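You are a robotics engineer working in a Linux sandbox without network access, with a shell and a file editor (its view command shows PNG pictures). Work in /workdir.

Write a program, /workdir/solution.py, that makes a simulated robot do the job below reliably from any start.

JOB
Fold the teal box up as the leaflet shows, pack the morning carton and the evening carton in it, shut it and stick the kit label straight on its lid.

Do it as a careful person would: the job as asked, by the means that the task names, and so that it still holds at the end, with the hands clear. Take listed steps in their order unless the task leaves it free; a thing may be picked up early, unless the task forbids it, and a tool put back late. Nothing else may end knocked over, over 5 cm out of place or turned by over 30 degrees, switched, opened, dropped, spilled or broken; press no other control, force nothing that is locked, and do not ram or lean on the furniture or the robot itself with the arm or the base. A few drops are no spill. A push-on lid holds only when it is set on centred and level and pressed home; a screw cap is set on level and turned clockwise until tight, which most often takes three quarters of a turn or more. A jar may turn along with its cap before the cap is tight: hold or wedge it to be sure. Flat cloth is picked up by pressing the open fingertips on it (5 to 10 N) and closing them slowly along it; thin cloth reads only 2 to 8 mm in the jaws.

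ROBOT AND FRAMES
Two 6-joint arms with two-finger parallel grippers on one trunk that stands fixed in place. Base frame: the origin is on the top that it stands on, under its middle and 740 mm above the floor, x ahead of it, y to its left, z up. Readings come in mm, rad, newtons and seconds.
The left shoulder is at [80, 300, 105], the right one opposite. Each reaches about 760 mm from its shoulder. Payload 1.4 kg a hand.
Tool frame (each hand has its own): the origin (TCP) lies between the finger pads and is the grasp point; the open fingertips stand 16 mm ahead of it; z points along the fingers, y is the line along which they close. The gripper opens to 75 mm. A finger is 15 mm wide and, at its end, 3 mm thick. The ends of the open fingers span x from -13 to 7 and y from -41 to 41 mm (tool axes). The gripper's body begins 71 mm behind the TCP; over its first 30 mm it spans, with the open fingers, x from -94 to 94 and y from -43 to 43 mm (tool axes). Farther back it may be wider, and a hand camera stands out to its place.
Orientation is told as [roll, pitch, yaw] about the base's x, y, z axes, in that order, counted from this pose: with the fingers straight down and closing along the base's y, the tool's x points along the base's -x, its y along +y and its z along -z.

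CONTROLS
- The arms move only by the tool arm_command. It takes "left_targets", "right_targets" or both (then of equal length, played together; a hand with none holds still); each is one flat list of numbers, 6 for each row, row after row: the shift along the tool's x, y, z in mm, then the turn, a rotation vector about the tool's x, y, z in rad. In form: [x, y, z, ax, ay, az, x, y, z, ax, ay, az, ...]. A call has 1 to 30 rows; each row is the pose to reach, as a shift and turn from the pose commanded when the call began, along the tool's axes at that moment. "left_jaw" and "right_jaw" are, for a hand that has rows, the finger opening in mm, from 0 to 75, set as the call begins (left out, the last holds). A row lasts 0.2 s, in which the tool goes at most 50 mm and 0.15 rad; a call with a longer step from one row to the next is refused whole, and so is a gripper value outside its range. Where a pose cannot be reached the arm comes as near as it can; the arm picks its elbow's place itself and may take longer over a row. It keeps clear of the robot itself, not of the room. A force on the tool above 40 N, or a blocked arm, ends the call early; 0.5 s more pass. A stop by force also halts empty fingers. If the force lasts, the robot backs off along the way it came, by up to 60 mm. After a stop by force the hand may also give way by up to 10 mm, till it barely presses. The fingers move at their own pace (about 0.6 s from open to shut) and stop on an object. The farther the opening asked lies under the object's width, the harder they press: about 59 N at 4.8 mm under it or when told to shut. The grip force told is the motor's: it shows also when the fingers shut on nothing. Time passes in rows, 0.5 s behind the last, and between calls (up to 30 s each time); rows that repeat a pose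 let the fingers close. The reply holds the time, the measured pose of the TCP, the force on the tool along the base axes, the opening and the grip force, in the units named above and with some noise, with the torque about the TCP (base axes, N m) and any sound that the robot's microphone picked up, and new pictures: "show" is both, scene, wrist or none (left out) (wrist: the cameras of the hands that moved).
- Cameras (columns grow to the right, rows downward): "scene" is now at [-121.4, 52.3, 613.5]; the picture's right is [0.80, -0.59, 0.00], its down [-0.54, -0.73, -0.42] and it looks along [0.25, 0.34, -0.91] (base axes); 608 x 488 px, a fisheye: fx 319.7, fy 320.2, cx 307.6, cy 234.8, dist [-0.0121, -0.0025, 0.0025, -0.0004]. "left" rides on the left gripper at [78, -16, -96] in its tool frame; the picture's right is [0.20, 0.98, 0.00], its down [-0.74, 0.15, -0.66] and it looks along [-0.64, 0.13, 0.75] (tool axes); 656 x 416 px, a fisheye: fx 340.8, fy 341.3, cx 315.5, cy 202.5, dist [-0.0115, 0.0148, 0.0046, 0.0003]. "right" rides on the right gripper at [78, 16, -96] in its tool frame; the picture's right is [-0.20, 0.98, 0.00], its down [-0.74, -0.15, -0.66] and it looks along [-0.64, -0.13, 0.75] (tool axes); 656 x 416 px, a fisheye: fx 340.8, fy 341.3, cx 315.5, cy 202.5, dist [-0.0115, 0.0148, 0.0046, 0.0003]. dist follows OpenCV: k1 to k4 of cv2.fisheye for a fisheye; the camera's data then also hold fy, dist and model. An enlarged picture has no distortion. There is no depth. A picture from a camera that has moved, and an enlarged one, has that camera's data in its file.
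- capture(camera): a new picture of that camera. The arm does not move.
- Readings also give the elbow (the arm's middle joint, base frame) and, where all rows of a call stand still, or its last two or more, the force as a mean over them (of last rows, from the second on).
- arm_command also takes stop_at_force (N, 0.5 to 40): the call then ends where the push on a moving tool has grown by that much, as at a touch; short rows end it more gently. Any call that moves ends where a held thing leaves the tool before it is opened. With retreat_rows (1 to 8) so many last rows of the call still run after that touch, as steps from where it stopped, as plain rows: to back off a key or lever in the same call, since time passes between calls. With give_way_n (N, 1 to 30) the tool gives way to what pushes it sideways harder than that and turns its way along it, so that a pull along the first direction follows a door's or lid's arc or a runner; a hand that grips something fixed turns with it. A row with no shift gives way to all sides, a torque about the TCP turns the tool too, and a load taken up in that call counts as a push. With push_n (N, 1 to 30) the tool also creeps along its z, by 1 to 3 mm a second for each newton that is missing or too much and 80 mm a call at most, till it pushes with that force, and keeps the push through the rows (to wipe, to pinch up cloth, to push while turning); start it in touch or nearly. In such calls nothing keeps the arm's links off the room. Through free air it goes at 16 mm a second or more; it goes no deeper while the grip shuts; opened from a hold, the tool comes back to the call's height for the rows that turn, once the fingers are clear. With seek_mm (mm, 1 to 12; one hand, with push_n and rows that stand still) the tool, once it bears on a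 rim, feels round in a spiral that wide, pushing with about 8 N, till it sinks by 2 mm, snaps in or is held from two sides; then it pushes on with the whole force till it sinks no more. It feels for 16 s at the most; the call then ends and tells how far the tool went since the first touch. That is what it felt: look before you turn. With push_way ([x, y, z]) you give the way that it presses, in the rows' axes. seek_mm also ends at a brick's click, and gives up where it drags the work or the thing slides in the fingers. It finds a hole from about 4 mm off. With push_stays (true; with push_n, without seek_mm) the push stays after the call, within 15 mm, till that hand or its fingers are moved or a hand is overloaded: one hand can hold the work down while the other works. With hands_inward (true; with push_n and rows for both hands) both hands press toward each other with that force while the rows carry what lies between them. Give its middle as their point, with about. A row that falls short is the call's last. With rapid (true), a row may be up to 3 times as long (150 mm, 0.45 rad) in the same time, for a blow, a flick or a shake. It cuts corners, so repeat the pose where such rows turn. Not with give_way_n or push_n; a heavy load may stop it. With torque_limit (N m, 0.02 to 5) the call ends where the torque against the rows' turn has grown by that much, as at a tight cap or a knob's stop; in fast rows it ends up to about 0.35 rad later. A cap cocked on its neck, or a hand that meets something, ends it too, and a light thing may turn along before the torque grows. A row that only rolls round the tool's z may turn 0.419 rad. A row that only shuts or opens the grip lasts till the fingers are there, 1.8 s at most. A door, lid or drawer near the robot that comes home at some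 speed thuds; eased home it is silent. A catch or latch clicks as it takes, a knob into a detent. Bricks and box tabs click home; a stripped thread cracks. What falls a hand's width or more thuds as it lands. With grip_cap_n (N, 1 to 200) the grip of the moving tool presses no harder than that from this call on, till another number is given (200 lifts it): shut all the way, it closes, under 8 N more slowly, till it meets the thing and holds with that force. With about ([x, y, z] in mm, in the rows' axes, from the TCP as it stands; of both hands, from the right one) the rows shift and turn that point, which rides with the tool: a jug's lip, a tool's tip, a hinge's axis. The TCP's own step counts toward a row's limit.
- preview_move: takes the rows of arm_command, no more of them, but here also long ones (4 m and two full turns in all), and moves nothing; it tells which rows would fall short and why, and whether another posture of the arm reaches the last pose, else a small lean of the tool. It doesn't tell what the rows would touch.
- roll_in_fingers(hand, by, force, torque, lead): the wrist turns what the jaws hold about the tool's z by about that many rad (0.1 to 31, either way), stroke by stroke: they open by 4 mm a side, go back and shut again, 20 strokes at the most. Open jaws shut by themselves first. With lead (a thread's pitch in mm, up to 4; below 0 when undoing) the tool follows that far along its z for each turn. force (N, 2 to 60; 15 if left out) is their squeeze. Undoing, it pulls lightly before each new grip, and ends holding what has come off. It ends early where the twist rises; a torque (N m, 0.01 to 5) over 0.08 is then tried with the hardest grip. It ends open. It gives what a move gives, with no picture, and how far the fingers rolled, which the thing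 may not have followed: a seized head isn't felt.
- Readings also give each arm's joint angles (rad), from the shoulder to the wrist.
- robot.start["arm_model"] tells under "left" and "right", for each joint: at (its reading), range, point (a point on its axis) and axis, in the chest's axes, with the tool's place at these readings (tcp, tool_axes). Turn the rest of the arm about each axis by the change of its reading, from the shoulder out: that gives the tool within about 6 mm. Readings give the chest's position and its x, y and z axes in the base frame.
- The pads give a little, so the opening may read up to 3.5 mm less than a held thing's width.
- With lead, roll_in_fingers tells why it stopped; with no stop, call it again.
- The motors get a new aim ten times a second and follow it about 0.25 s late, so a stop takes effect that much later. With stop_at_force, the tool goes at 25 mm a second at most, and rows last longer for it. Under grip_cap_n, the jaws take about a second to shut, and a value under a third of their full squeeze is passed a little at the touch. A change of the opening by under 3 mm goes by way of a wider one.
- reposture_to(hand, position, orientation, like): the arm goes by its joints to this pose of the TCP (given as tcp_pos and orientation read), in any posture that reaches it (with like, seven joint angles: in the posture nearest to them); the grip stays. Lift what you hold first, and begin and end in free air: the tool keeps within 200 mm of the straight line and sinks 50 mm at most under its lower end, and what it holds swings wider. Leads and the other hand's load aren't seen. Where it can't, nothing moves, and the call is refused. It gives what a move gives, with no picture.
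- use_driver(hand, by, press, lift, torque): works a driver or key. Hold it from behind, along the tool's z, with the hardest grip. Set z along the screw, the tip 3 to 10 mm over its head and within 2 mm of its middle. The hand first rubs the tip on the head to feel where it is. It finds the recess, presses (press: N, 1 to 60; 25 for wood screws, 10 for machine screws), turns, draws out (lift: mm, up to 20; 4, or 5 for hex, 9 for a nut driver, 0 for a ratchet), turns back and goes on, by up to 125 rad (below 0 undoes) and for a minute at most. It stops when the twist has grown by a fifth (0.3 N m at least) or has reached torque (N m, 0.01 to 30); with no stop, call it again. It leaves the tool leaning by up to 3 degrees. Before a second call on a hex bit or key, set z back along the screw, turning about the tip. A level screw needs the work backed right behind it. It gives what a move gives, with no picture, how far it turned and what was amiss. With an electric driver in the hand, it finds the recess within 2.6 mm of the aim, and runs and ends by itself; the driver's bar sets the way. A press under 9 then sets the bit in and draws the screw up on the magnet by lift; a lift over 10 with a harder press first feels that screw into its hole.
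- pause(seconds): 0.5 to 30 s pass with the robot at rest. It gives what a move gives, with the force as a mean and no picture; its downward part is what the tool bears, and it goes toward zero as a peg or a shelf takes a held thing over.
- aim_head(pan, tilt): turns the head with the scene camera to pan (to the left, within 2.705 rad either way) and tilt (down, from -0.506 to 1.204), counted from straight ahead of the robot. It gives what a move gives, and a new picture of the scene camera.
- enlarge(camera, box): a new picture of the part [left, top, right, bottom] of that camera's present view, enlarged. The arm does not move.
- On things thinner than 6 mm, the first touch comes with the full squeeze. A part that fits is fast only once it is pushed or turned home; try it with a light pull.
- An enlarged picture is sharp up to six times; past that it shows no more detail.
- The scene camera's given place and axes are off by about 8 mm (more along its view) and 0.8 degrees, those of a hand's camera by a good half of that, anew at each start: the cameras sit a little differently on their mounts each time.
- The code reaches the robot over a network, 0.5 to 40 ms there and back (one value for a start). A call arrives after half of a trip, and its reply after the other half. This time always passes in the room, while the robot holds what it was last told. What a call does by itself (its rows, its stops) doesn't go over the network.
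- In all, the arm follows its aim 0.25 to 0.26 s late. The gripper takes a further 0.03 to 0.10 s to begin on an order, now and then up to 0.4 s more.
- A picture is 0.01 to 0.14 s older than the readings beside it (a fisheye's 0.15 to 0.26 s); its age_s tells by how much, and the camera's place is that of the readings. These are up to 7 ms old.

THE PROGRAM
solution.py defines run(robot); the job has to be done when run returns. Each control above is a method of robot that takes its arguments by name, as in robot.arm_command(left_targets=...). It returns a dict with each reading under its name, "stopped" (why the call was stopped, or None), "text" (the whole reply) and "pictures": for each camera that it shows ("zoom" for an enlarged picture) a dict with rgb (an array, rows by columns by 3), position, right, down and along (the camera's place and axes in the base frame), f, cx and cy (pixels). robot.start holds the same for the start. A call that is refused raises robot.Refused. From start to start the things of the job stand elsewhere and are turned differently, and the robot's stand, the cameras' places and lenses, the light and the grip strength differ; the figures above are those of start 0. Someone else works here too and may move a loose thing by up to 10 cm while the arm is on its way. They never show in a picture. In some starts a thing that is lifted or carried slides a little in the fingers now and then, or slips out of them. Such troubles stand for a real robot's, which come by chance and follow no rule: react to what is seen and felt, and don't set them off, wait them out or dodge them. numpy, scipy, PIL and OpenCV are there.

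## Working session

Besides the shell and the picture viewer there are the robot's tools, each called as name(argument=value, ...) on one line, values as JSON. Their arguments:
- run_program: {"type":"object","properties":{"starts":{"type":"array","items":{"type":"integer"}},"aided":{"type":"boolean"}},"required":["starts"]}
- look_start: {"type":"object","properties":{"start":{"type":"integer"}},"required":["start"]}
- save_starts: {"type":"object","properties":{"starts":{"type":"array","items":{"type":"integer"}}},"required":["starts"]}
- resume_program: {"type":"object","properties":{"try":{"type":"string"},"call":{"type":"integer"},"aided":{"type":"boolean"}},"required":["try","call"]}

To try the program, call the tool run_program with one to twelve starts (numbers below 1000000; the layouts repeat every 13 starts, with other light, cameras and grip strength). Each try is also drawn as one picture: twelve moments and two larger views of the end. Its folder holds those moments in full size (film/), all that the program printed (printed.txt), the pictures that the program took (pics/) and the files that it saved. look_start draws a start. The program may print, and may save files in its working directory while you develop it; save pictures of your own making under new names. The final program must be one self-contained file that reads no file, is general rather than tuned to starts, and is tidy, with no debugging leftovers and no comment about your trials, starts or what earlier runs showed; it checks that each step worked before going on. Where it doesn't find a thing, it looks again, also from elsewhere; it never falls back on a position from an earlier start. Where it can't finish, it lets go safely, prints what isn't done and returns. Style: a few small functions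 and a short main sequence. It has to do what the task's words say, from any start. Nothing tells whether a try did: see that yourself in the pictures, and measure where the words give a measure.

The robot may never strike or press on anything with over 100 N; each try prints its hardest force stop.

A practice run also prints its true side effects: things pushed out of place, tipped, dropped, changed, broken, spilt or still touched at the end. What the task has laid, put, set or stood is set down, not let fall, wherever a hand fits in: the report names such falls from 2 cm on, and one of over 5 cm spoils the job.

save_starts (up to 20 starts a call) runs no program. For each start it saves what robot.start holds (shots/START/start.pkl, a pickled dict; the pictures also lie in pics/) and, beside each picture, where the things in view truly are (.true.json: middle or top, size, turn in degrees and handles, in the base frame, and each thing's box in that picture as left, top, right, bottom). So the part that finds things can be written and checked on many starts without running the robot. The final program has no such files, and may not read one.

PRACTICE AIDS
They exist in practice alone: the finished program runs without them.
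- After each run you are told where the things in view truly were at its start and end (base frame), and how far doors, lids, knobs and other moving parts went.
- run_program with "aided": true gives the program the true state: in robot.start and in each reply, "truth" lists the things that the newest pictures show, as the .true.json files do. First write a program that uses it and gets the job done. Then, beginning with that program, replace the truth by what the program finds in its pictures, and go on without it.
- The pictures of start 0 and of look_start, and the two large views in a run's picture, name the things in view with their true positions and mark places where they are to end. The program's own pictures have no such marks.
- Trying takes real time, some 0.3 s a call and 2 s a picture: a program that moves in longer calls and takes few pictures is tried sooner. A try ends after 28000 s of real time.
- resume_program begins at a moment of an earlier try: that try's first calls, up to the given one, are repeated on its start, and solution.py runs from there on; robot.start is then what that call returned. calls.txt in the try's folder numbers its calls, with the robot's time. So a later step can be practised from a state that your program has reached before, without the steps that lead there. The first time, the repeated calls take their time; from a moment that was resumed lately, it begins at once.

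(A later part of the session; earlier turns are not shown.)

run_program(starts=[26,28,29,30,31,32,33,34,35,36,37,38], aided=true)

```text
start 26: the program ran to its end; ended at 1395 s after 585 calls; force stops 0; side effects: none; picture: runs/076_start26/film.png
truly, at the start (base frame, mm): teal box middle [231.0, 252.0, 2.0], turned 76.0 degrees; morning carton middle [290.0, -126.0, 9.0], turned 3.0 degrees; teal box inside top [227.0, 253.0, 3.0], turned 76.0 degrees; evening carton middle [86.0, -130.0, 9.0], turned -33.0 degrees; kit label middle [52.0, 531.0, 75.0], turned 52.0 degrees; teal box right front ear middle [335.0, 337.0, 2.0], turned to -0.0 degrees (shut 90.0, open 0.0); teal box front wall middle [310.0, 233.0, 2.0], turned to 0.0 degrees (shut 90.0, open 0.0); teal box right outer wall middle [260.0, 367.0, 2.0], turned to -0.0 degrees (shut 90.0, open 0.0); teal box right wall top middle [268.0, 399.0, 2.0], turned to -0.0 degrees (shut 90.0, open 0.0); teal box right inner wall middle [276.0, 430.0, 2.0], turned to -0.0 degrees (shut 90.0, open 0.0); teal box left front ear middle [282.0, 129.0, 2.0], turned to -0.0 degrees (shut 90.0, open 0.0); teal box right back ear middle [180.0, 376.0, 2.0], turned to 0.0 degrees (shut 90.0, open 0.0); teal box back wall middle [153.0, 272.0, 2.0], turned to -0.0 degrees (shut 90.0, open 0.0); teal box left outer wall middle [203.0, 138.0, 2.0], turned to -0.0 degrees (shut 90.0, open 0.0); teal box left wall top middle [194.0, 106.0, 2.0], turned to -0.0 degrees (shut 90.0, open 0.0); teal box left back ear middle [128.0, 168.0, 2.0], turned to 0.0 degrees (shut 90.0, open 0.0)
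truly, at the end (base frame, mm): teal box middle [268.0, 131.0, 2.0], turned -89.0 degrees; morning carton middle [273.0, 130.0, 12.0], turned 92.0 degrees; teal box inside top [272.0, 131.0, 3.0], turned -89.0 degrees; evening carton middle [274.0, 126.0, 29.0], turned -90.0 degrees; kit label middle [52.0, 531.0, 75.0], turned 52.0 degrees; teal box left lid wing middle [274.0, 207.0, 82.0], turned to 91.1 degrees (shut 90.0, open 0.0); teal box left wall top middle [267.0, 216.0, 60.0], turned to 92.8 degrees (shut 90.0, open 0.0); teal box left back ear middle [298.0, 216.0, 32.0], turned to 89.4 degrees (shut 90.0, open 0.0); teal box left outer wall middle [267.0, 219.0, 31.0], turned to 89.7 degrees (shut 90.0, open 0.0); teal box left inner wall middle [267.0, 212.0, 32.0], turned to 86.5 degrees (shut 90.0, open 0.0); teal box left front ear middle [235.0, 215.0, 32.0], turned to 89.4 degrees (shut 90.0, open 0.0); teal box lid middle [291.0, 131.0, 97.0], turned to 48.7 degrees (shut 90.0, open 0.0); teal box tuck flap middle [232.0, 130.0, 126.0], turned to 62.3 degrees (shut 90.0, open 0.0); teal box back wall middle [322.0, 132.0, 31.0], turned to 84.5 degrees (shut 90.0, open 0.0); teal box front wall middle [214.0, 130.0, 31.0], turned to 84.4 degrees (shut 90.0, open 0.0); teal box right lid wing middle [277.0, 53.0, 82.0], turned to 88.5 degrees (shut 90.0, open 0.0)
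truly, parts that move: teal box right front ear turns from 90 (shut) to 0 (open) degrees: -0 at the start, -0 to 144.7 on the way, 89.4 at the end; teal box front wall turns from 90 (shut) to 0 (open) degrees: 0 at the start, -0.1 to 100.7 on the way, 84.4 at the end; teal box right outer wall turns from 90 (shut) to 0 (open) degrees: -0 at the start, -0.8 to 90.4 on the way, 89.5 at the end; teal box right wall top turns from 90 (shut) to 0 (open) degrees: -0 at the start, -2.8 to 99.1 on the way, 91.9 at the end; teal box right inner wall turns from 90 (shut) to 0 (open) degrees: -0 at the start, -3.1 to 95.2 on the way, 86.7 at the end; teal box left front ear turns from 90 (shut) to 0 (open) degrees: -0 at the start, -0 to 152.5 on the way, 89.4 at the end; teal box right back ear turns from 90 (shut) to 0 (open) degrees: 0 at the start, -1.8 to 149.8 on the way, 89.4 at the end; teal box back wall turns from 90 (shut) to 0 (open) degrees: -0 at the start, -0.2 to 91.3 on the way, 84.5 at the end
Stopped: the tuck flap has not gone in. Not done: shutting the box, sticking the label on.

start 28: the program ran to its end; ended at 1368 s after 531 calls; force stops 0; side effects: tk box front is still touched; picture: runs/076_start28/film.png
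truly, at the start (base frame, mm): teal box middle [240.0, -308.0, 2.0], turned 83.0 degrees; morning carton middle [29.0, -480.0, 9.0], turned -102.0 degrees; teal box inside top [236.0, -308.0, 3.0], turned 83.0 degrees; evening carton middle [181.0, -645.0, 9.0], turned 31.0 degrees; kit label middle [186.0, 142.0, 75.0], turned 117.0 degrees; teal box front wall middle [321.0, -318.0, 2.0], turned to -0.0 degrees (shut 90.0, open 0.0); teal box right front ear middle [332.0, -211.0, 2.0], turned to -0.0 degrees (shut 90.0, open 0.0); teal box left front ear middle [307.0, -424.0, 2.0], turned to -0.0 degrees (shut 90.0, open 0.0); teal box right outer wall middle [255.0, -191.0, 2.0], turned to -0.0 degrees (shut 90.0, open 0.0); teal box right wall top middle [259.0, -158.0, 2.0], turned to -0.0 degrees (shut 90.0, open 0.0); teal box right inner wall middle [262.0, -127.0, 2.0], turned to -0.0 degrees (shut 90.0, open 0.0); teal box left outer wall middle [226.0, -425.0, 2.0], turned to -0.0 degrees (shut 90.0, open 0.0); teal box back wall middle [160.0, -298.0, 2.0], turned to -0.0 degrees (shut 90.0, open 0.0); teal box left wall top middle [222.0, -458.0, 2.0], turned to -0.0 degrees (shut 90.0, open 0.0); teal box right back ear middle [174.0, -192.0, 2.0], turned to 0.0 degrees (shut 90.0, open 0.0); teal box left inner wall middle [218.0, -490.0, 2.0], turned to -0.0 degrees (shut 90.0, open 0.0)
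truly, at the end (base frame, mm): teal box middle [231.0, -41.0, 2.0], turned -124.0 degrees; morning carton middle [29.0, -480.0, 9.0], turned -102.0 degrees; teal box inside top [234.0, -43.0, 3.0], turned -124.0 degrees; evening carton middle [181.0, -645.0, 9.0], turned 31.0 degrees; kit label middle [186.0, 142.0, 75.0], turned 117.0 degrees; teal box right front ear middle [154.0, -101.0, 29.0], turned to 69.1 degrees (shut 90.0, open 0.0); teal box front wall middle [189.0, -12.0, 31.0], turned to 90.6 degrees (shut 90.0, open 0.0); teal box right outer wall middle [165.0, -139.0, 2.0], turned to 0.6 degrees (shut 90.0, open 0.0); teal box right back ear middle [216.0, -135.0, 36.0], turned to 86.1 degrees (shut 90.0, open 0.0); teal box right wall top middle [147.0, -166.0, 2.0], turned to -0.3 degrees (shut 90.0, open 0.0); teal box back wall middle [283.0, -76.0, 29.0], turned to 69.0 degrees (shut 90.0, open 0.0); teal box right inner wall middle [129.0, -192.0, 2.0], turned to -0.4 degrees (shut 90.0, open 0.0); teal box right lid wing middle [251.0, -173.0, 103.0], turned to 0.5 degrees (shut 90.0, open 0.0); teal box left front ear middle [257.0, 49.0, 29.0], turned to 79.6 degrees (shut 90.0, open 0.0); teal box lid middle [306.0, -92.0, 103.0], turned to -0.2 degrees (shut 90.0, open 0.0); teal box left back ear middle [313.0, 8.0, 36.0], turned to 86.5 degrees (shut 90.0, open 0.0)
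truly, parts that move: teal box front wall turns from 90 (shut) to 0 (open) degrees: -0 at the start, -0 to 99 on the way, 90.6 at the end; teal box right front ear turns from 90 (shut) to 0 (open) degrees: -0 at the start, -0 to 147.7 on the way, 69.1 at the end; teal box left front ear turns from 90 (shut) to 0 (open) degrees: -0 at the start, -0 to 142.5 on the way, 79.6 at the end; teal box right outer wall turns from 90 (shut) to 0 (open) degrees: -0 at the start, -7.7 to 2.1 on the way, 0.6 at the end; teal box right wall top turns from 90 (shut) to 0 (open) degrees: -0 at the start, -3.4 to 0.3 on the way, -0.3 at the end; teal box right inner wall turns from 90 (shut) to 0 (open) degrees: -0 at the start, -2.8 to -0 on the way, -0.4 at the end; teal box left outer wall turns from 90 (shut) to 0 (open) degrees: -0 at the start, -0 to 90.4 on the way, 11.9 at the end; teal box back wall turns from 90 (shut) to 0 (open) degrees: -0 at the start, -0.1 to 87.3 on the way, 69 at the end

start 29: the program ran to its end; ended at 1033 s after 434 calls; force stops 0; side effects: none; picture: runs/076_start29/film.png
truly, at the start (base frame, mm): teal box middle [187.0, 137.0, 2.0], turned 58.0 degrees; morning carton middle [224.0, -156.0, 9.0], turned -128.0 degrees; teal box inside top [184.0, 139.0, 3.0], turned 58.0 degrees; evening carton middle [43.0, -148.0, 9.0], turned 5.0 degrees; kit label middle [146.0, 476.0, 75.0], turned 88.0 degrees; teal box right inner wall middle [284.0, 292.0, 2.0], turned to -0.0 degrees (shut 90.0, open 0.0); teal box right wall top middle [267.0, 265.0, 2.0], turned to -0.0 degrees (shut 90.0, open 0.0); teal box right front ear middle [312.0, 186.0, 2.0], turned to -0.0 degrees (shut 90.0, open 0.0); teal box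 right outer wall middle [250.0, 237.0, 2.0], turned to -0.0 degrees (shut 90.0, open 0.0); teal box right back ear middle [177.0, 270.0, 2.0], turned to 0.0 degrees (shut 90.0, open 0.0); teal box front wall middle [255.0, 94.0, 2.0], turned to 0.0 degrees (shut 90.0, open 0.0); teal box right lid wing middle [103.0, 306.0, 2.0], turned to 0.0 degrees (shut 90.0, open 0.0); teal box back wall middle [118.0, 180.0, 2.0], turned to -0.0 degrees (shut 90.0, open 0.0); label feeder middle [106.0, 478.0, 38.0], turned 88.0 degrees; teal box left front ear middle [197.0, 4.0, 2.0], turned to -0.0 degrees (shut 90.0, open 0.0); teal box lid middle [51.0, 222.0, 2.0], turned to -0.0 degrees (shut 90.0, open 0.0)
truly, at the end (base frame, mm): teal box middle [245.0, 64.0, 2.0], turned -105.0 degrees; morning carton middle [250.0, 65.0, 12.0], turned -105.0 degrees; teal box inside top [249.0, 63.0, 3.0], turned -105.0 degrees; evening carton middle [43.0, -148.0, 9.0], turned 5.0 degrees; kit label middle [146.0, 476.0, 75.0], turned 88.0 degrees; teal box left lid wing middle [329.0, 143.0, 110.0], turned to 0.8 degrees (shut 90.0, open 0.0); teal box left wall top middle [267.0, 146.0, 60.0], turned to 92.2 degrees (shut 90.0, open 0.0); label feeder middle [106.0, 478.0, 38.0], turned 88.0 degrees; teal box left outer wall middle [268.0, 149.0, 31.0], turned to 89.5 degrees (shut 90.0, open 0.0); teal box left inner wall middle [266.0, 142.0, 32.0], turned to 87.1 degrees (shut 90.0, open 0.0); teal box tuck flap middle [311.0, 46.0, 185.0], turned to -0.1 degrees (shut 90.0, open 0.0); teal box lid middle [304.0, 48.0, 110.0], turned to -0.3 degrees (shut 90.0, open 0.0); teal box right lid wing middle [279.0, -47.0, 110.0], turned to 1.0 degrees (shut 90.0, open 0.0);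 teal box front wall middle [192.0, 78.0, 31.0], turned to 84.2 degrees (shut 90.0, open 0.0); teal box back wall middle [297.0, 50.0, 31.0], turned to 84.9 degrees (shut 90.0, open 0.0); teal box right wall top middle [223.0, -19.0, 61.0], turned to 91.0 degrees (shut 90.0, open 0.0)
truly, parts that move: teal box right inner wall turns from 90 (shut) to 0 (open) degrees: -0 at the start, -1.4 to 95.9 on the way, 88.3 at the end; teal box right wall top turns from 90 (shut) to 0 (open) degrees: -0 at the start, -1.7 to 99.2 on the way, 91 at the end; teal box right front ear turns from 90 (shut) to 0 (open) degrees: -0 at the start, -0 to 143.3 on the way, 89.4 at the end; teal box right outer wall turns from 90 (shut) to 0 (open) degrees: -0 at the start, -1.3 to 90.4 on the way, 89.5 at the end; teal box right back ear turns from 90 (shut) to 0 (open) degrees: 0 at the start, -1.3 to 150.1 on the way, 89.4 at the end; teal box front wall turns from 90 (shut) to 0 (open) degrees: 0 at the start, -0.1 to 99.9 on the way, 84.2 at the end; teal box right lid wing turns from 90 (shut) to 0 (open) degrees: 0 at the start, 0 to 6.9 on the way, 1 at the end; teal box back wall turns from 90 (shut) to 0 (open) degrees: -0 at the start, -0.2 to 92.2 on the way, 84.9 at the end
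Stopped: a pose was out of reach. Not done: packing the cartons, shutting the box, sticking the label on.

start 30: the program ran to its end; ended at 1051 s after 431 calls; force stops 0; side effects: none; picture: runs/076_start30/film.png
truly, at the start (base frame, mm): teal box middle [133.0, -89.0, 2.0], turned -75.0 degrees; morning carton middle [34.0, 162.0, 9.0], turned -162.0 degrees; teal box inside top [137.0, -88.0, 3.0], turned -75.0 degrees; evening carton middle [225.0, 220.0, 9.0], turned -73.0 degrees; kit label middle [243.0, -424.0, 75.0], turned -94.0 degrees; label feeder middle [283.0, -427.0, 38.0], turned -94.0 degrees; teal box right lid wing middle [314.0, -143.0, 2.0], turned to 0.0 degrees (shut 90.0, open 0.0); teal box right back ear middle [238.0, -173.0, 2.0], turned to 0.0 degrees (shut 90.0, open 0.0); teal box right inner wall middle [180.0, -266.0, 2.0], turned to -0.0 degrees (shut 90.0, open 0.0); teal box right wall top middle [172.0, -235.0, 2.0], turned to -0.0 degrees (shut 90.0, open 0.0); teal box right outer wall middle [163.0, -203.0, 2.0], turned to -0.0 degrees (shut 90.0, open 0.0); teal box tuck flap middle [362.0, -29.0, 2.0], turned to -0.0 degrees (shut 90.0, open 0.0); teal box lid middle [288.0, -48.0, 2.0], turned to -0.0 degrees (shut 90.0, open 0.0); teal box left lid wing middle [264.0, 47.0, 2.0], turned to 0.0 degrees (shut 90.0, open 0.0); box leaflet middle [503.0, -2.0, 133.0], turned -87.0 degrees; teal box back wall middle [212.0, -68.0, 2.0], turned to -0.0 degrees (shut 90.0, open 0.0)
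truly, at the end (base frame, mm): teal box middle [252.0, -14.0, 2.0], turned -69.0 degrees; morning carton middle [36.0, 222.0, 9.0], turned -150.0 degrees; teal box inside top [256.0, -13.0, 3.0], turned -69.0 degrees; evening carton middle [225.0, 220.0, 9.0], turned -73.0 degrees; kit label middle [243.0, -424.0, 75.0], turned -94.0 degrees; label feeder middle [283.0, -427.0, 38.0], turned -94.0 degrees; teal box right lid wing middle [335.0, -88.0, 111.0], turned to 0.2 degrees (shut 90.0, open 0.0); teal box left lid wing middle [264.0, 96.0, 111.0], turned to 0.0 degrees (shut 90.0, open 0.0); teal box right wall top middle [283.0, -94.0, 61.0], turned to 88.2 degrees (shut 90.0, open 0.0); teal box right front ear middle [252.0, -105.0, 32.0], turned to 89.4 degrees (shut 90.0, open 0.0); teal box right outer wall middle [284.0, -97.0, 31.0], turned to 89.5 degrees (shut 90.0, open 0.0); teal box right inner wall middle [281.0, -90.0, 32.0], turned to 91.1 degrees (shut 90.0, open 0.0); teal box right back ear middle [309.0, -83.0, 29.0], turned to 89.4 degrees (shut 90.0, open 0.0); teal box left wall top middle [221.0, 65.0, 61.0], turned to 83.4 degrees (shut 90.0, open 0.0); teal box left back ear middle [248.0, 75.0, 29.0], turned to 89.5 degrees (shut 90.0, open 0.0); teal box tuck flap middle [299.0, 4.0, 186.0], turned to 0.1 degrees (shut 90.0, open 0.0)
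truly, parts that move: teal box right lid wing turns from 90 (shut) to 0 (open) degrees: 0 at the start, 0 to 8.1 on the way, 0.2 at the end; teal box right back ear turns from 90 (shut) to 0 (open) degrees: 0 at the start, -1.4 to 153.9 on the way, 89.4 at the end; teal box right inner wall turns from 90 (shut) to 0 (open) degrees: -0 at the start, -0 to 97.9 on the way, 91.1 at the end; teal box right wall top turns from 90 (shut) to 0 (open) degrees: -0 at the start, -0.1 to 88.2 on the way, 88.2 at the end; teal box right outer wall turns from 90 (shut) to 0 (open) degrees: -0 at the start, -0 to 90.4 on the way, 89.5 at the end; teal box tuck flap turns from 90 (shut) to 0 (open) degrees: -0 at the start, -0.2 to 0.1 on the way, 0.1 at the end; teal box lid turns from 90 (shut) to 0 (open) degrees: -0 at the start, -1.2 to 11.3 on the way, -1.1 at the end; teal box left lid wing turns from 90 (shut) to 0 (open) degrees: 0 at the start, 0 to 0.1 on the way, 0 at the end
Stopped: a pose was out of reach. Not done: packing the cartons, shutting the box, sticking the label on.

start 31: the program ran to its end; ended at 1016 s after 435 calls; force stops 0; side effects: tk box left inner is still touched; picture: runs/076_start31/film.png
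truly, at the start (base frame, mm): teal box middle [173.0, 134.0, 2.0], turned 104.0 degrees; morning carton middle [195.0, -190.0, 9.0], turned 50.0 degrees; teal box inside top [169.0, 133.0, 3.0], turned 104.0 degrees; evening carton middle [31.0, -116.0, 9.0], turned -81.0 degrees; kit label middle [139.0, 497.0, 75.0], turned 99.0 degrees; teal box right front ear middle [223.0, 257.0, 2.0], turned to -0.0 degrees (shut 90.0, open 0.0); teal box front wall middle [251.0, 154.0, 2.0], turned to 0.0 degrees (shut 90.0, open 0.0); teal box right outer wall middle [144.0, 248.0, 2.0], turned to -0.0 degrees (shut 90.0, open 0.0); teal box right wall top middle [136.0, 280.0, 2.0], turned to -0.0 degrees (shut 90.0, open 0.0); teal box right inner wall middle [128.0, 311.0, 2.0], turned to -0.0 degrees (shut 90.0, open 0.0); teal box left front ear middle [276.0, 49.0, 2.0], turned to -0.0 degrees (shut 90.0, open 0.0); teal box left inner wall middle [217.0, -43.0, 2.0], turned to -0.0 degrees (shut 90.0, open 0.0); teal box right back ear middle [69.0, 219.0, 2.0], turned to 0.0 degrees (shut 90.0, open 0.0); teal box left outer wall middle [201.0, 19.0, 2.0], turned to -0.0 degrees (shut 90.0, open 0.0); teal box left wall top middle [209.0, -12.0, 2.0], turned to -0.0 degrees (shut 90.0, open 0.0); label feeder middle [99.0, 490.0, 38.0], turned 99.0 degrees
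truly, at the end (base frame, mm): teal box middle [358.0, 333.0, 67.0], turned -67.0 degrees; morning carton middle [195.0, -190.0, 9.0], turned 50.0 degrees; evening carton middle [31.0, -116.0, 9.0], turned -81.0 degrees; teal box left inner wall middle [330.0, 393.0, 235.0], turned to 10.4 degrees (shut 90.0, open 0.0); teal box left wall top middle [332.0, 392.0, 203.0], turned to 13.7 degrees (shut 90.0, open 0.0); teal box left outer wall middle [337.0, 381.0, 173.0], turned to 1.8 degrees (shut 90.0, open 0.0); teal box left front ear middle [319.0, 332.0, 156.0], turned to 87.6 degrees (shut 90.0, open 0.0); teal box left back ear middle [377.0, 353.0, 157.0], turned to 88.8 degrees (shut 90.0, open 0.0); teal box left lid wing middle [415.0, 294.0, 206.0], turned to 0.9 degrees (shut 90.0, open 0.0); teal box front wall middle [312.0, 291.0, 77.0], turned to 83.1 degrees (shut 90.0, open 0.0); teal box back wall middle [414.0, 323.0, 83.0], turned to 90.4 degrees (shut 90.0, open 0.0); teal box lid middle [433.0, 254.0, 118.0], turned to 0.5 degrees (shut 90.0, open 0.0); teal box tuck flap middle [451.0, 189.0, 152.0], turned to -0.7 degrees (shut 90.0, open 0.0); teal box right inner wall middle [379.0, 273.0, 8.0], turned to 91.3 degrees (shut 90.0, open 0.0); teal box right front ear middle [349.0, 262.0, 3.0], turned to 89.4 degrees (shut 90.0, open 0.0); teal box right back ear middle [407.0, 283.0, 5.0], turned to 89.4 degrees (shut 90.0, open 0.0)
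truly, parts that move: teal box right front ear turns from 90 (shut) to 0 (open) degrees: -0 at the start, -0 to 147.2 on the way, 89.4 at the end; teal box front wall turns from 90 (shut) to 0 (open) degrees: 0 at the start, -0.2 to 99.9 on the way, 83.1 at the end; teal box right outer wall turns from 90 (shut) to 0 (open) degrees: -0 at the start, -0.3 to 90.4 on the way, 89.5 at the end; teal box right wall top turns from 90 (shut) to 0 (open) degrees: -0 at the start, -0 to 98.8 on the way, 88.8 at the end; teal box right inner wall turns from 90 (shut) to 0 (open) degrees: -0 at the start, -0.1 to 98.9 on the way, 91.3 at the end; teal box left front ear turns from 90 (shut) to 0 (open) degrees: -0 at the start, -0 to 150.2 on the way, 87.6 at the end; teal box left inner wall turns from 90 (shut) to 0 (open) degrees: -0 at the start, -1.4 to 28.6 on the way, 10.4 at the end; teal box right back ear turns from 90 (shut) to 0 (open) degrees: 0 at the start, -1.7 to 149.9 on the way, 89.4 at the end

start 32: the program ran to its end; ended at 808 s after 362 calls; force stops 0; side effects: tk box right inner is still touched; picture: runs/076_start32/film.png
truly, at the start (base frame, mm): teal box middle [149.0, -120.0, 2.0], turned -121.0 degrees; morning carton middle [236.0, 274.0, 9.0], turned 45.0 degrees; teal box inside top [152.0, -122.0, 3.0], turned -121.0 degrees; evening carton middle [127.0, 210.0, 9.0], turned 85.0 degrees; kit label middle [195.0, -466.0, 75.0], turned -121.0 degrees; teal box tuck flap middle [351.0, -242.0, 2.0], turned to -0.0 degrees (shut 90.0, open 0.0); teal box lid middle [286.0, -203.0, 2.0], turned to -0.0 degrees (shut 90.0, open 0.0); teal box right lid wing middle [236.0, -287.0, 2.0], turned to 0.0 degrees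 (shut 90.0, open 0.0); teal box left lid wing middle [337.0, -119.0, 2.0], turned to 0.0 degrees (shut 90.0, open 0.0); box leaflet middle [506.0, -97.0, 133.0], turned -88.0 degrees; teal box back wall middle [219.0, -162.0, 2.0], turned to -0.0 degrees (shut 90.0, open 0.0); label feeder middle [229.0, -486.0, 38.0], turned -121.0 degrees; teal box right back ear middle [162.0, -253.0, 2.0], turned to 0.0 degrees (shut 90.0, open 0.0); teal box left back ear middle [273.0, -69.0, 2.0], turned to 0.0 degrees (shut 90.0, open 0.0); teal box left inner wall middle [244.0, 37.0, 2.0], turned to -0.0 degrees (shut 90.0, open 0.0); teal box right outer wall middle [88.0, -221.0, 2.0], turned to -0.0 degrees (shut 90.0, open 0.0)
truly, at the end (base frame, mm): teal box middle [342.0, -308.0, 75.0], turned -109.0 degrees; morning carton middle [236.0, 274.0, 9.0], turned 45.0 degrees; teal box inside top [346.0, -308.0, 76.0], turned -109.0 degrees; evening carton middle [127.0, 210.0, 9.0], turned 85.0 degrees; kit label middle [195.0, -466.0, 75.0], turned -121.0 degrees; teal box right inner wall middle [313.0, -387.0, 231.0], turned to 9.0 degrees (shut 90.0, open 0.0); teal box right wall top middle [314.0, -386.0, 200.0], turned to 16.7 degrees (shut 90.0, open 0.0); teal box right outer wall middle [319.0, -374.0, 170.0], turned to 13.9 degrees (shut 90.0, open 0.0); teal box right front ear middle [299.0, -328.0, 159.0], turned to 88.4 degrees (shut 90.0, open 0.0); teal box right back ear middle [359.0, -347.0, 161.0], turned to 87.4 degrees (shut 90.0, open 0.0); teal box right lid wing middle [395.0, -302.0, 223.0], turned to 0.6 degrees (shut 90.0, open 0.0); teal box front wall middle [295.0, -271.0, 91.0], turned to 83.5 degrees (shut 90.0, open 0.0); teal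 box back wall middle [399.0, -301.0, 96.0], turned to 87.2 degrees (shut 90.0, open 0.0); teal box lid middle [416.0, -242.0, 147.0], turned to 1.9 degrees (shut 90.0, open 0.0); label feeder middle [229.0, -486.0, 38.0], turned -121.0 degrees; teal box tuck flap middle [431.0, -186.0, 195.0], turned to 0.9 degrees (shut 90.0, open 0.0)
truly, parts that move: teal box tuck flap turns from 90 (shut) to 0 (open) degrees: -0 at the start, -1 to 1.3 on the way, 0.9 at the end; teal box lid turns from 90 (shut) to 0 (open) degrees: -0 at the start, -1 to 11.7 on the way, 1.9 at the end; teal box right lid wing turns from 90 (shut) to 0 (open) degrees: 0 at the start, -0.2 to 8.9 on the way, 0.6 at the end; teal box left lid wing turns from 90 (shut) to 0 (open) degrees: 0 at the start, 0 to 5.1 on the way, 1 at the end; teal box back wall turns from 90 (shut) to 0 (open) degrees: -0 at the start, -0 to 93.7 on the way, 87.2 at the end; teal box right back ear turns from 90 (shut) to 0 (open) degrees: 0 at the start, -5.1 to 151.4 on the way, 87.4 at the end; teal box left back ear turns from 90 (shut) to 0 (open) degrees: 0 at the start, -1.4 to 150.8 on the way, 89.4 at the end; teal box left inner wall turns from 90 (shut) to 0 (open) degrees: -0 at the start, -0 to 94.6 on the way, 87.8 at the end

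start 33: the program ran to its end; ended at 693 s after 308 calls; force stops 0; side effects: tk box right side is still touched; tk box right roll is still touched; tk box right inner is still touched; picture: runs/076_start33/film.png
truly, at the start (base frame, mm): teal box middle [190.0, 196.0, 2.0], turned 79.0 degrees; morning carton middle [204.0, -224.0, 9.0], turned -160.0 degrees; teal box inside top [186.0, 197.0, 3.0], turned 79.0 degrees; evening carton middle [51.0, -125.0, 9.0], turned -166.0 degrees; kit label middle [224.0, 475.0, 75.0], turned 93.0 degrees; teal box right front ear middle [288.0, 287.0, 2.0], turned to -0.0 degrees (shut 90.0, open 0.0); teal box front wall middle [269.0, 181.0, 2.0], turned to -0.0 degrees (shut 90.0, open 0.0); teal box right wall top middle [218.0, 345.0, 2.0], turned to -0.0 degrees (shut 90.0, open 0.0); teal box right outer wall middle [212.0, 312.0, 2.0], turned to 0.0 degrees (shut 90.0, open 0.0); teal box right inner wall middle [224.0, 376.0, 2.0], turned to -0.0 degrees (shut 90.0, open 0.0); teal box right back ear middle [132.0, 317.0, 2.0], turned to 0.0 degrees (shut 90.0, open 0.0); teal box left front ear middle [248.0, 76.0, 2.0], turned to -0.0 degrees (shut 90.0, open 0.0); label feeder middle [184.0, 472.0, 38.0], turned 93.0 degrees; teal box back wall middle [110.0, 212.0, 2.0], turned to 0.0 degrees (shut 90.0, open 0.0); teal box left outer wall middle [168.0, 81.0, 2.0], turned to -0.0 degrees (shut 90.0, open 0.0); teal box left wall top middle [162.0, 48.0, 2.0], turned to -0.0 degrees (shut 90.0, open 0.0)
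truly, at the end (base frame, mm): teal box middle [381.0, -361.0, 69.0], turned -130.0 degrees; morning carton middle [204.0, -224.0, 9.0], turned -160.0 degrees; teal box inside top [385.0, -361.0, 70.0], turned -130.0 degrees; evening carton middle [51.0, -125.0, 9.0], turned -166.0 degrees; kit label middle [224.0, 475.0, 75.0], turned 93.0 degrees; teal box right wall top middle [363.0, -375.0, 218.0], turned to 1.7 degrees (shut 90.0, open 0.0); teal box right inner wall middle [360.0, -374.0, 250.0], turned to -1.5 degrees (shut 90.0, open 0.0); teal box right outer wall middle [366.0, -376.0, 185.0], turned to 11.2 degrees (shut 90.0, open 0.0); teal box right front ear middle [330.0, -330.0, 156.0], turned to 85.4 degrees (shut 90.0, open 0.0); teal box right back ear middle [416.0, -353.0, 164.0], turned to 86.3 degrees (shut 90.0, open 0.0); teal box right lid wing middle [478.0, -304.0, 194.0], turned to 1.1 degrees (shut 90.0, open 0.0); teal box front wall middle [321.0, -321.0, 68.0], turned to 56.6 degrees (shut 90.0, open 0.0); teal box back wall middle [447.0, -350.0, 81.0], turned to 68.7 degrees (shut 90.0, open 0.0); teal box lid middle [492.0, -287.0, 98.0], turned to -0.3 degrees (shut 90.0, open 0.0); label feeder middle [184.0, 472.0, 38.0], turned 93.0 degrees; teal box left front ear middle [355.0, -300.0, -15.0], turned to 80.2 degrees (shut 90.0, open 0.0)
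truly, parts that move: teal box right front ear turns from 90 (shut) to 0 (open) degrees: -0 at the start, -0 to 147.1 on the way, 85.4 at the end; teal box front wall turns from 90 (shut) to 0 (open) degrees: -0 at the start, -0.1 to 100.3 on the way, 56.6 at the end; teal box right wall top turns from 90 (shut) to 0 (open) degrees: -0 at the start, -1.3 to 49.3 on the way, 1.7 at the end; teal box right outer wall turns from 90 (shut) to 0 (open) degrees: 0 at the start, 0 to 90.4 on the way, 11.2 at the end; teal box right inner wall turns from 90 (shut) to 0 (open) degrees: -0 at the start, -3.5 to 13 on the way, -1.5 at the end; teal box right back ear turns from 90 (shut) to 0 (open) degrees: 0 at the start, -1.7 to 149 on the way, 86.3 at the end; teal box left front ear turns from 90 (shut) to 0 (open) degrees: -0 at the start, -0 to 155.1 on the way, 80.2 at the end; teal box back wall turns from 90 (shut) to 0 (open) degrees: 0 at the start, 0 to 87 on the way, 68.7 at the end

start 34: the program ran to its end; ended at 1117 s after 507 calls; force stops 1, the hardest at 40 N; side effects: none; picture: runs/076_start34/film.png
truly, at the start (base frame, mm): teal box middle [219.0, -226.0, 2.0], turned 103.0 degrees; morning carton middle [17.0, -433.0, 9.0], turned -9.0 degrees; teal box inside top [215.0, -227.0, 3.0], turned 103.0 degrees; evening carton middle [87.0, -522.0, 9.0], turned 150.0 degrees; kit label middle [242.0, 86.0, 75.0], turned 81.0 degrees; teal box left front ear middle [320.0, -312.0, 2.0], turned to -0.0 degrees (shut 90.0, open 0.0); teal box front wall middle [297.0, -208.0, 2.0], turned to 0.0 degrees (shut 90.0, open 0.0); teal box left outer wall middle [245.0, -341.0, 2.0], turned to -0.0 degrees (shut 90.0, open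 0.0); teal box left wall top middle [253.0, -373.0, 2.0], turned to -0.0 degrees (shut 90.0, open 0.0); teal box left inner wall middle [260.0, -404.0, 2.0], turned to -0.0 degrees (shut 90.0, open 0.0); teal box right front ear middle [272.0, -103.0, 2.0], turned to -0.0 degrees (shut 90.0, open 0.0); teal box back wall middle [140.0, -244.0, 2.0], turned to -0.0 degrees (shut 90.0, open 0.0); label feeder middle [202.0, 92.0, 38.0], turned 81.0 degrees; teal box right outer wall middle [192.0, -111.0, 2.0], turned to -0.0 degrees (shut 90.0, open 0.0); teal box right wall top middle [185.0, -79.0, 2.0], turned to -0.0 degrees (shut 90.0, open 0.0); teal box left lid wing middle [84.0, -358.0, 2.0], turned to 0.0 degrees (shut 90.0, open 0.0)
truly, at the end (base frame, mm): teal box middle [266.0, -181.0, 2.0], turned -108.0 degrees; morning carton middle [17.0, -433.0, 9.0], turned -9.0 degrees; teal box inside top [270.0, -182.0, 3.0], turned -108.0 degrees; evening carton middle [87.0, -522.0, 9.0], turned 150.0 degrees; kit label middle [242.0, 86.0, 75.0], turned 81.0 degrees; teal box right front ear middle [194.0, -247.0, 37.0], turned to 88.4 degrees (shut 90.0, open 0.0); teal box front wall middle [202.0, -160.0, 26.0], turned to 57.0 degrees (shut 90.0, open 0.0); teal box right outer wall middle [230.0, -293.0, 2.0], turned to 0.2 degrees (shut 90.0, open 0.0); teal box right back ear middle [278.0, -275.0, 36.0], turned to 87.6 degrees (shut 90.0, open 0.0); teal box right wall top middle [220.0, -324.0, 2.0], turned to 0.3 degrees (shut 90.0, open 0.0); teal box right inner wall middle [210.0, -355.0, 2.0], turned to -0.0 degrees (shut 90.0, open 0.0); teal box back wall middle [325.0, -200.0, 29.0], turned to 69.4 degrees (shut 90.0, open 0.0); teal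 box left front ear middle [248.0, -82.0, 37.0], turned to 80.9 degrees (shut 90.0, open 0.0); teal box right lid wing middle [321.0, -302.0, 104.0], turned to 0.1 degrees (shut 90.0, open 0.0); teal box lid middle [351.0, -208.0, 104.0], turned to 0.1 degrees (shut 90.0, open 0.0); teal box left back ear middle [331.0, -111.0, 36.0], turned to 87.4 degrees (shut 90.0, open 0.0)
truly, parts that move: teal box left front ear turns from 90 (shut) to 0 (open) degrees: -0 at the start, -0.1 to 139.4 on the way, 80.9 at the end; teal box front wall turns from 90 (shut) to 0 (open) degrees: 0 at the start, -0.1 to 99.2 on the way, 57 at the end; teal box left outer wall turns from 90 (shut) to 0 (open) degrees: -0 at the start, -2.1 to 0.9 on the way, 0.1 at the end; teal box left wall top turns from 90 (shut) to 0 (open) degrees: -0 at the start, -1.6 to 0.1 on the way, -0 at the end; teal box left inner wall turns from 90 (shut) to 0 (open) degrees: -0 at the start, -1.5 to 0.2 on the way, -0 at the end; teal box right front ear turns from 90 (shut) to 0 (open) degrees: -0 at the start, -0 to 154.2 on the way, 88.4 at the end; teal box back wall turns from 90 (shut) to 0 (open) degrees: -0 at the start, -0.2 to 83.7 on the way, 69.4 at the end; teal box right outer wall turns from 90 (shut) to 0 (open) degrees: -0 at the start, -0.1 to 2 on the way, 0.2 at the end

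start 35: the program ran to its end; ended at 1464 s after 575 calls; force stops 0; side effects: tk box front is still touched; picture: runs/076_start35/film.png
truly, at the start (base frame, mm): teal box middle [137.0, -119.0, 2.0], turned 70.0 degrees; morning carton middle [111.0, -463.0, 9.0], turned -177.0 degrees; teal box inside top [133.0, -118.0, 3.0], turned 70.0 degrees; evening carton middle [230.0, -484.0, 9.0], turned 8.0 degrees; kit label middle [239.0, 150.0, 75.0], turned 51.0 degrees; label feeder middle [207.0, 176.0, 38.0], turned 51.0 degrees; teal box left front ear middle [175.0, -247.0, 2.0], turned to -0.0 degrees (shut 90.0, open 0.0); teal box front wall middle [213.0, -146.0, 2.0], turned to 0.0 degrees (shut 90.0, open 0.0); teal box right front ear middle [248.0, -45.0, 2.0], turned to -0.0 degrees (shut 90.0, open 0.0); teal box left outer wall middle [97.0, -230.0, 2.0], turned to -0.0 degrees (shut 90.0, open 0.0); teal box right inner wall middle [199.0, 53.0, 2.0], turned to -0.0 degrees (shut 90.0, open 0.0); teal box left wall top middle [86.0, -261.0, 2.0], turned to -0.0 degrees (shut 90.0, open 0.0); teal box left inner wall middle [75.0, -291.0, 2.0], turned to -0.0 degrees (shut 90.0, open 0.0); teal box right wall top middle [188.0, 23.0, 2.0], turned to -0.0 degrees (shut 90.0, open 0.0); teal box right outer wall middle [177.0, -8.0, 2.0], turned to -0.0 degrees (shut 90.0, open 0.0); teal box left back ear middle [26.0, -193.0, 2.0], turned to 0.0 degrees (shut 90.0, open 0.0)
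truly, at the end (base frame, mm): teal box middle [205.0, -47.0, 3.0], turned -130.0 degrees; morning carton middle [111.0, -463.0, 9.0], turned -177.0 degrees; teal box inside top [208.0, -49.0, 4.0], turned -130.0 degrees; evening carton middle [179.0, -538.0, 9.0], turned 6.0 degrees; kit label middle [239.0, 150.0, 75.0], turned 51.0 degrees; teal box right front ear middle [124.0, -96.0, 33.0], turned to 78.0 degrees (shut 90.0, open 0.0); teal box front wall middle [165.0, -13.0, 33.0], turned to 86.5 degrees (shut 90.0, open 0.0); teal box right outer wall middle [129.0, -137.0, 3.0], turned to 0.5 degrees (shut 90.0, open 0.0); teal box right back ear middle [182.0, -139.0, 36.0], turned to 89.3 degrees (shut 90.0, open 0.0); teal box right wall top middle [108.0, -162.0, 3.0], turned to -0.3 degrees (shut 90.0, open 0.0); teal box back wall middle [253.0, -88.0, 29.0], turned to 67.9 degrees (shut 90.0, open 0.0); teal box right inner wall middle [87.0, -186.0, 3.0], turned to -0.4 degrees (shut 90.0, open 0.0); teal box left front ear middle [238.0, 39.0, 33.0], turned to 85.2 degrees (shut 90.0, open 0.0); teal box right lid wing middle [214.0, -183.0, 102.0], turned to 0.5 degrees (shut 90.0, open 0.0); teal box lid middle [277.0, -108.0, 102.0], turned to 0.0 degrees (shut 90.0, open 0.0); teal box left back ear middle [293.0, -8.0, 36.0], turned to 87.2 degrees (shut 90.0, open 0.0)
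truly, parts that move: teal box left front ear turns from 90 (shut) to 0 (open) degrees: -0 at the start, -0 to 148 on the way, 85.2 at the end; teal box front wall turns from 90 (shut) to 0 (open) degrees: 0 at the start, 0 to 99.6 on the way, 86.5 at the end; teal box right front ear turns from 90 (shut) to 0 (open) degrees: -0 at the start, -0 to 152.9 on the way, 78 at the end; teal box left outer wall turns from 90 (shut) to 0 (open) degrees: -0 at the start, -5.6 to 90.4 on the way, 0.5 at the end; teal box right inner wall turns from 90 (shut) to 0 (open) degrees: -0 at the start, -2.1 to -0 on the way, -0.4 at the end; teal box left wall top turns from 90 (shut) to 0 (open) degrees: -0 at the start, -0.1 to 157.1 on the way, 151.4 at the end; teal box left inner wall turns from 90 (shut) to 0 (open) degrees: -0 at the start, -0 to 49.3 on the way, 29.1 at the end; teal box right wall top turns from 90 (shut) to 0 (open) degrees: -0 at the start, -2.5 to 0.4 on the way, -0.3 at the end

start 36: the program ran to its end; ended at 1295 s after 540 calls; force stops 0; side effects: none; picture: runs/076_start36/film.png
truly, at the start (base frame, mm): teal box middle [262.0, -20.0, 2.0], turned 93.0 degrees; morning carton middle [205.0, -449.0, 9.0], turned 78.0 degrees; teal box inside top [258.0, -20.0, 3.0], turned 93.0 degrees; evening carton middle [261.0, -321.0, 9.0], turned 141.0 degrees; kit label middle [266.0, 375.0, 75.0], turned 127.0 degrees; label feeder middle [234.0, 351.0, 38.0], turned 127.0 degrees; teal box left inner wall middle [273.0, -202.0, 2.0], turned to -0.0 degrees (shut 90.0, open 0.0); teal box left wall top middle [271.0, -170.0, 2.0], turned to -0.0 degrees (shut 90.0, open 0.0); teal box left front ear middle [348.0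, -122.0, 2.0], turned to -0.0 degrees (shut 90.0, open 0.0); teal box right inner wall middle [251.0, 163.0, 2.0], turned to -0.0 degrees (shut 90.0, open 0.0); teal box left outer wall middle [269.0, -138.0, 2.0], turned to -0.0 degrees (shut 90.0, open 0.0); teal box right front ear middle [335.0, 92.0, 2.0], turned to -0.0 degrees (shut 90.0, open 0.0); teal box right wall top middle [253.0, 131.0, 2.0], turned to -0.0 degrees (shut 90.0, open 0.0); teal box right outer wall middle [255.0, 98.0, 2.0], turned to -0.0 degrees (shut 90.0, open 0.0); teal box left back ear middle [189.0, -132.0, 2.0], turned to 0.0 degrees (shut 90.0, open 0.0); teal box front wall middle [342.0, -15.0, 2.0], turned to 0.0 degrees (shut 90.0, open 0.0)
truly, at the end (base frame, mm): teal box middle [291.0, -92.0, 2.0], turned -50.0 degrees; morning carton middle [294.0, -91.0, 12.0], turned -50.0 degrees; teal box inside top [294.0, -90.0, 3.0], turned -50.0 degrees; evening carton middle [291.0, -91.0, 29.0], turned -49.0 degrees; kit label middle [266.0, 375.0, 75.0], turned 127.0 degrees; label feeder middle [234.0, 351.0, 38.0], turned 127.0 degrees; teal box right lid wing middle [346.0, -147.0, 83.0], turned to 89.7 degrees (shut 90.0, open 0.0); teal box right wall top middle [346.0, -158.0, 60.0], turned to 93.1 degrees (shut 90.0, open 0.0); teal box right front ear middle [321.0, -178.0, 32.0], turned to 89.4 degrees (shut 90.0, open 0.0); teal box tuck flap middle [264.0, -115.0, 127.0], turned to 64.0 degrees (shut 90.0, open 0.0); teal box right outer wall middle [348.0, -160.0, 31.0], turned to 89.5 degrees (shut 90.0, open 0.0); teal box right inner wall middle [343.0, -155.0, 32.0], turned to 86.2 degrees (shut 90.0, open 0.0); teal box right back ear middle [370.0,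 -137.0, 32.0], turned to 89.4 degrees (shut 90.0, open 0.0); teal box front wall middle [249.0, -127.0, 31.0], turned to 84.5 degrees (shut 90.0, open 0.0); teal box lid middle [309.0, -77.0, 97.0], turned to 47.6 degrees (shut 90.0, open 0.0); teal box back wall middle [333.0, -58.0, 31.0], turned to 84.6 degrees (shut 90.0, open 0.0)
truly, parts that move: teal box left inner wall turns from 90 (shut) to 0 (open) degrees: -0 at the start, -3.2 to 95.6 on the way, 86.1 at the end; teal box left wall top turns from 90 (shut) to 0 (open) degrees: -0 at the start, -4.4 to 96.3 on the way, 93.2 at the end; teal box left front ear turns from 90 (shut) to 0 (open) degrees: -0 at the start, -0 to 158.2 on the way, 89.4 at the end; teal box right inner wall turns from 90 (shut) to 0 (open) degrees: -0 at the start, -0.1 to 94.2 on the way, 86.2 at the end; teal box left outer wall turns from 90 (shut) to 0 (open) degrees: -0 at the start, -3.5 to 90.4 on the way, 89.5 at the end; teal box right front ear turns from 90 (shut) to 0 (open) degrees: -0 at the start, -0 to 147.5 on the way, 89.4 at the end; teal box right wall top turns from 90 (shut) to 0 (open) degrees: -0 at the start, -0.1 to 99.5 on the way, 93.1 at the end; teal box right outer wall turns from 90 (shut) to 0 (open) degrees: -0 at the start, -0 to 90.4 on the way, 89.5 at the end
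Stopped: the tuck flap has not gone in. Not done: shutting the box, sticking the label on.

start 37: the program ran to its end; ended at 1500 s after 596 calls; force stops 0; side effects: none; picture: runs/076_start37/film.png
truly, at the start (base frame, mm): teal box middle [128.0, -96.0, 2.0], turned -88.0 degrees; morning carton middle [9.0, 159.0, 9.0], turned -96.0 degrees; teal box inside top [132.0, -96.0, 3.0], turned -88.0 degrees; evening carton middle [277.0, 137.0, 9.0], turned 154.0 degrees; kit label middle [185.0, -477.0, 75.0], turned -90.0 degrees; box leaflet middle [454.0, -314.0, 133.0], turned -103.0 degrees; teal box right lid wing middle [292.0, -188.0, 2.0], turned to 0.0 degrees (shut 90.0, open 0.0); teal box right back ear middle [212.0, -200.0, 2.0], turned to 0.0 degrees (shut 90.0, open 0.0); teal box right inner wall middle [135.0, -279.0, 2.0], turned to -0.0 degrees (shut 90.0, open 0.0); label feeder middle [225.0, -477.0, 38.0], turned -90.0 degrees; teal box right wall top middle [134.0, -247.0, 2.0], turned to -0.0 degrees (shut 90.0, open 0.0); teal box right outer wall middle [133.0, -214.0, 2.0], turned to -0.0 degrees (shut 90.0, open 0.0); teal box lid middle [288.0, -89.0, 2.0], turned to -0.0 degrees (shut 90.0, open 0.0); teal box tuck flap middle [364.0, -86.0, 2.0], turned to -0.0 degrees (shut 90.0, open 0.0); teal box back wall middle [209.0, -93.0, 2.0], turned to -0.0 degrees (shut 90.0, open 0.0); teal box right front ear middle [53.0, -207.0, 2.0], turned to -0.0 degrees (shut 90.0, open 0.0)
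truly, at the end (base frame, mm): teal box middle [380.0, 86.0, 2.0], turned -158.0 degrees; morning carton middle [387.0, 83.0, 12.0], turned -158.0 degrees; teal box inside top [382.0, 83.0, 3.0], turned -158.0 degrees; evening carton middle [385.0, 82.0, 29.0], turned -158.0 degrees; kit label middle [362.0, 85.0, 59.0], turned 12.0 degrees; box leaflet middle [454.0, -314.0, 133.0], turned -103.0 degrees; label feeder middle [225.0, -477.0, 38.0], turned -90.0 degrees; teal box front wall middle [360.0, 137.0, 31.0], turned to 83.6 degrees (shut 90.0, open 0.0); teal box tuck flap middle [363.0, 128.0, 30.0], turned to 80.1 degrees (shut 90.0, open 0.0); teal box left front ear middle [447.0, 149.0, 32.0], turned to 89.4 degrees (shut 90.0, open 0.0); teal box left wall top middle [459.0, 119.0, 61.0], turned to 90.3 degrees (shut 90.0, open 0.0); teal box left inner wall middle [456.0, 118.0, 32.0], turned to 89.0 degrees (shut 90.0, open 0.0); teal box left outer wall middle [462.0, 120.0, 31.0], turned to 89.5 degrees (shut 90.0, open 0.0); teal box lid middle [383.0, 79.0, 58.0], turned to 98.4 degrees (shut 90.0, open 0.0); teal box left lid wing middle [455.0, 108.0, 36.0], turned to 89.0 degrees (shut 90.0, open 0.0); teal box right front ear middle [289.0, 84.0, 32.0], turned to 89.4 degrees (shut 90.0, open 0.0)
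truly, parts that move: teal box right lid wing turns from 90 (shut) to 0 (open) degrees: 0 at the start, 0 to 158.3 on the way, 91.7 at the end; teal box right back ear turns from 90 (shut) to 0 (open) degrees: 0 at the start, -2.4 to 149.3 on the way, 89.4 at the end; teal box right inner wall turns from 90 (shut) to 0 (open) degrees: -0 at the start, -0 to 95.9 on the way, 88.9 at the end; teal box right wall top turns from 90 (shut) to 0 (open) degrees: -0 at the start, -0 to 93.8 on the way, 90.4 at the end; teal box right outer wall turns from 90 (shut) to 0 (open) degrees: -0 at the start, -0 to 90.4 on the way, 89.5 at the end; teal box lid turns from 90 (shut) to 0 (open) degrees: -0 at the start, -2.5 to 98.9 on the way, 98.4 at the end; teal box tuck flap turns from 90 (shut) to 0 (open) degrees: -0 at the start, -0.2 to 92.3 on the way, 80.1 at the end; teal box back wall turns from 90 (shut) to 0 (open) degrees: -0 at the start, -0 to 95.5 on the way, 84.2 at the end

start 38: the program ran to its end; ended at 1345 s after 564 calls; force stops 1, the hardest at 40 N; side effects: tk box on the floor; picture: runs/076_start38/film.png
truly, at the start (base frame, mm): teal box middle [167.0, 159.0, 2.0], turned 84.0 degrees; morning carton middle [244.0, -248.0, 9.0], turned 177.0 degrees; teal box inside top [163.0, 159.0, 3.0], turned 84.0 degrees; evening carton middle [140.0, -160.0, 9.0], turned -37.0 degrees; kit label middle [170.0, 506.0, 75.0], turned 116.0 degrees; teal box right front ear middle [257.0, 258.0, 2.0], turned to -0.0 degrees (shut 90.0, open 0.0); teal box front wall middle [247.0, 151.0, 2.0], turned to 0.0 degrees (shut 90.0, open 0.0); teal box right wall top middle [182.0, 309.0, 2.0], turned to -0.0 degrees (shut 90.0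, open 0.0); teal box right inner wall middle [185.0, 341.0, 2.0], turned to -0.0 degrees (shut 90.0, open 0.0); teal box right outer wall middle [179.0, 276.0, 2.0], turned to -0.0 degrees (shut 90.0, open 0.0); teal box left front ear middle [236.0, 44.0, 2.0], turned to -0.0 degrees (shut 90.0, open 0.0); teal box right back ear middle [99.0, 274.0, 2.0], turned to 0.0 degrees (shut 90.0, open 0.0); label feeder middle [134.0, 488.0, 38.0], turned 116.0 degrees; teal box back wall middle [86.0, 167.0, 2.0], turned to -0.0 degrees (shut 90.0, open 0.0); teal box left outer wall middle [155.0, 42.0, 2.0], turned to -0.0 degrees (shut 90.0, open 0.0); teal box left inner wall middle [149.0, -23.0, 2.0], turned to -0.0 degrees (shut 90.0, open 0.0)
truly, at the end (base frame, mm): teal box middle [530.0, 5.0, -738.0], turned -133.0 degrees; morning carton middle [499.0, 7.0, -728.0], turned -134.0 degrees; kit label middle [170.0, 506.0, 75.0], turned 116.0 degrees; label feeder middle [134.0, 488.0, 38.0], turned 116.0 degrees; red tray middle [100.0, -690.0, 18.0], turned 90.0 degrees
truly, parts that move: teal box right front ear turns from 90 (shut) to 0 (open) degrees: -0 at the start, -0 to 147.5 on the way, 89.4 at the end; teal box front wall turns from 90 (shut) to 0 (open) degrees: 0 at the start, -0.2 to 99.8 on the way, 83 at the end; teal box right wall top turns from 90 (shut) to 0 (open) degrees: -0 at the start, -0.6 to 99 on the way, 85.5 at the end; teal box right inner wall turns from 90 (shut) to 0 (open) degrees: -0 at the start, -0.4 to 96.3 on the way, 93.7 at the end; teal box right outer wall turns from 90 (shut) to 0 (open) degrees: -0 at the start, -0.1 to 90.4 on the way, 89.5 at the end; teal box left front ear turns from 90 (shut) to 0 (open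) degrees: -0 at the start, -0 to 155.6 on the way, 89.4 at the end; teal box right back ear turns from 90 (shut) to 0 (open) degrees: 0 at the start, -2.6 to 151.3 on the way, 89.4 at the end; teal box back wall turns from 90 (shut) to 0 (open) degrees: -0 at the start, -0.1 to 93.6 on the way, 83 at the end
```

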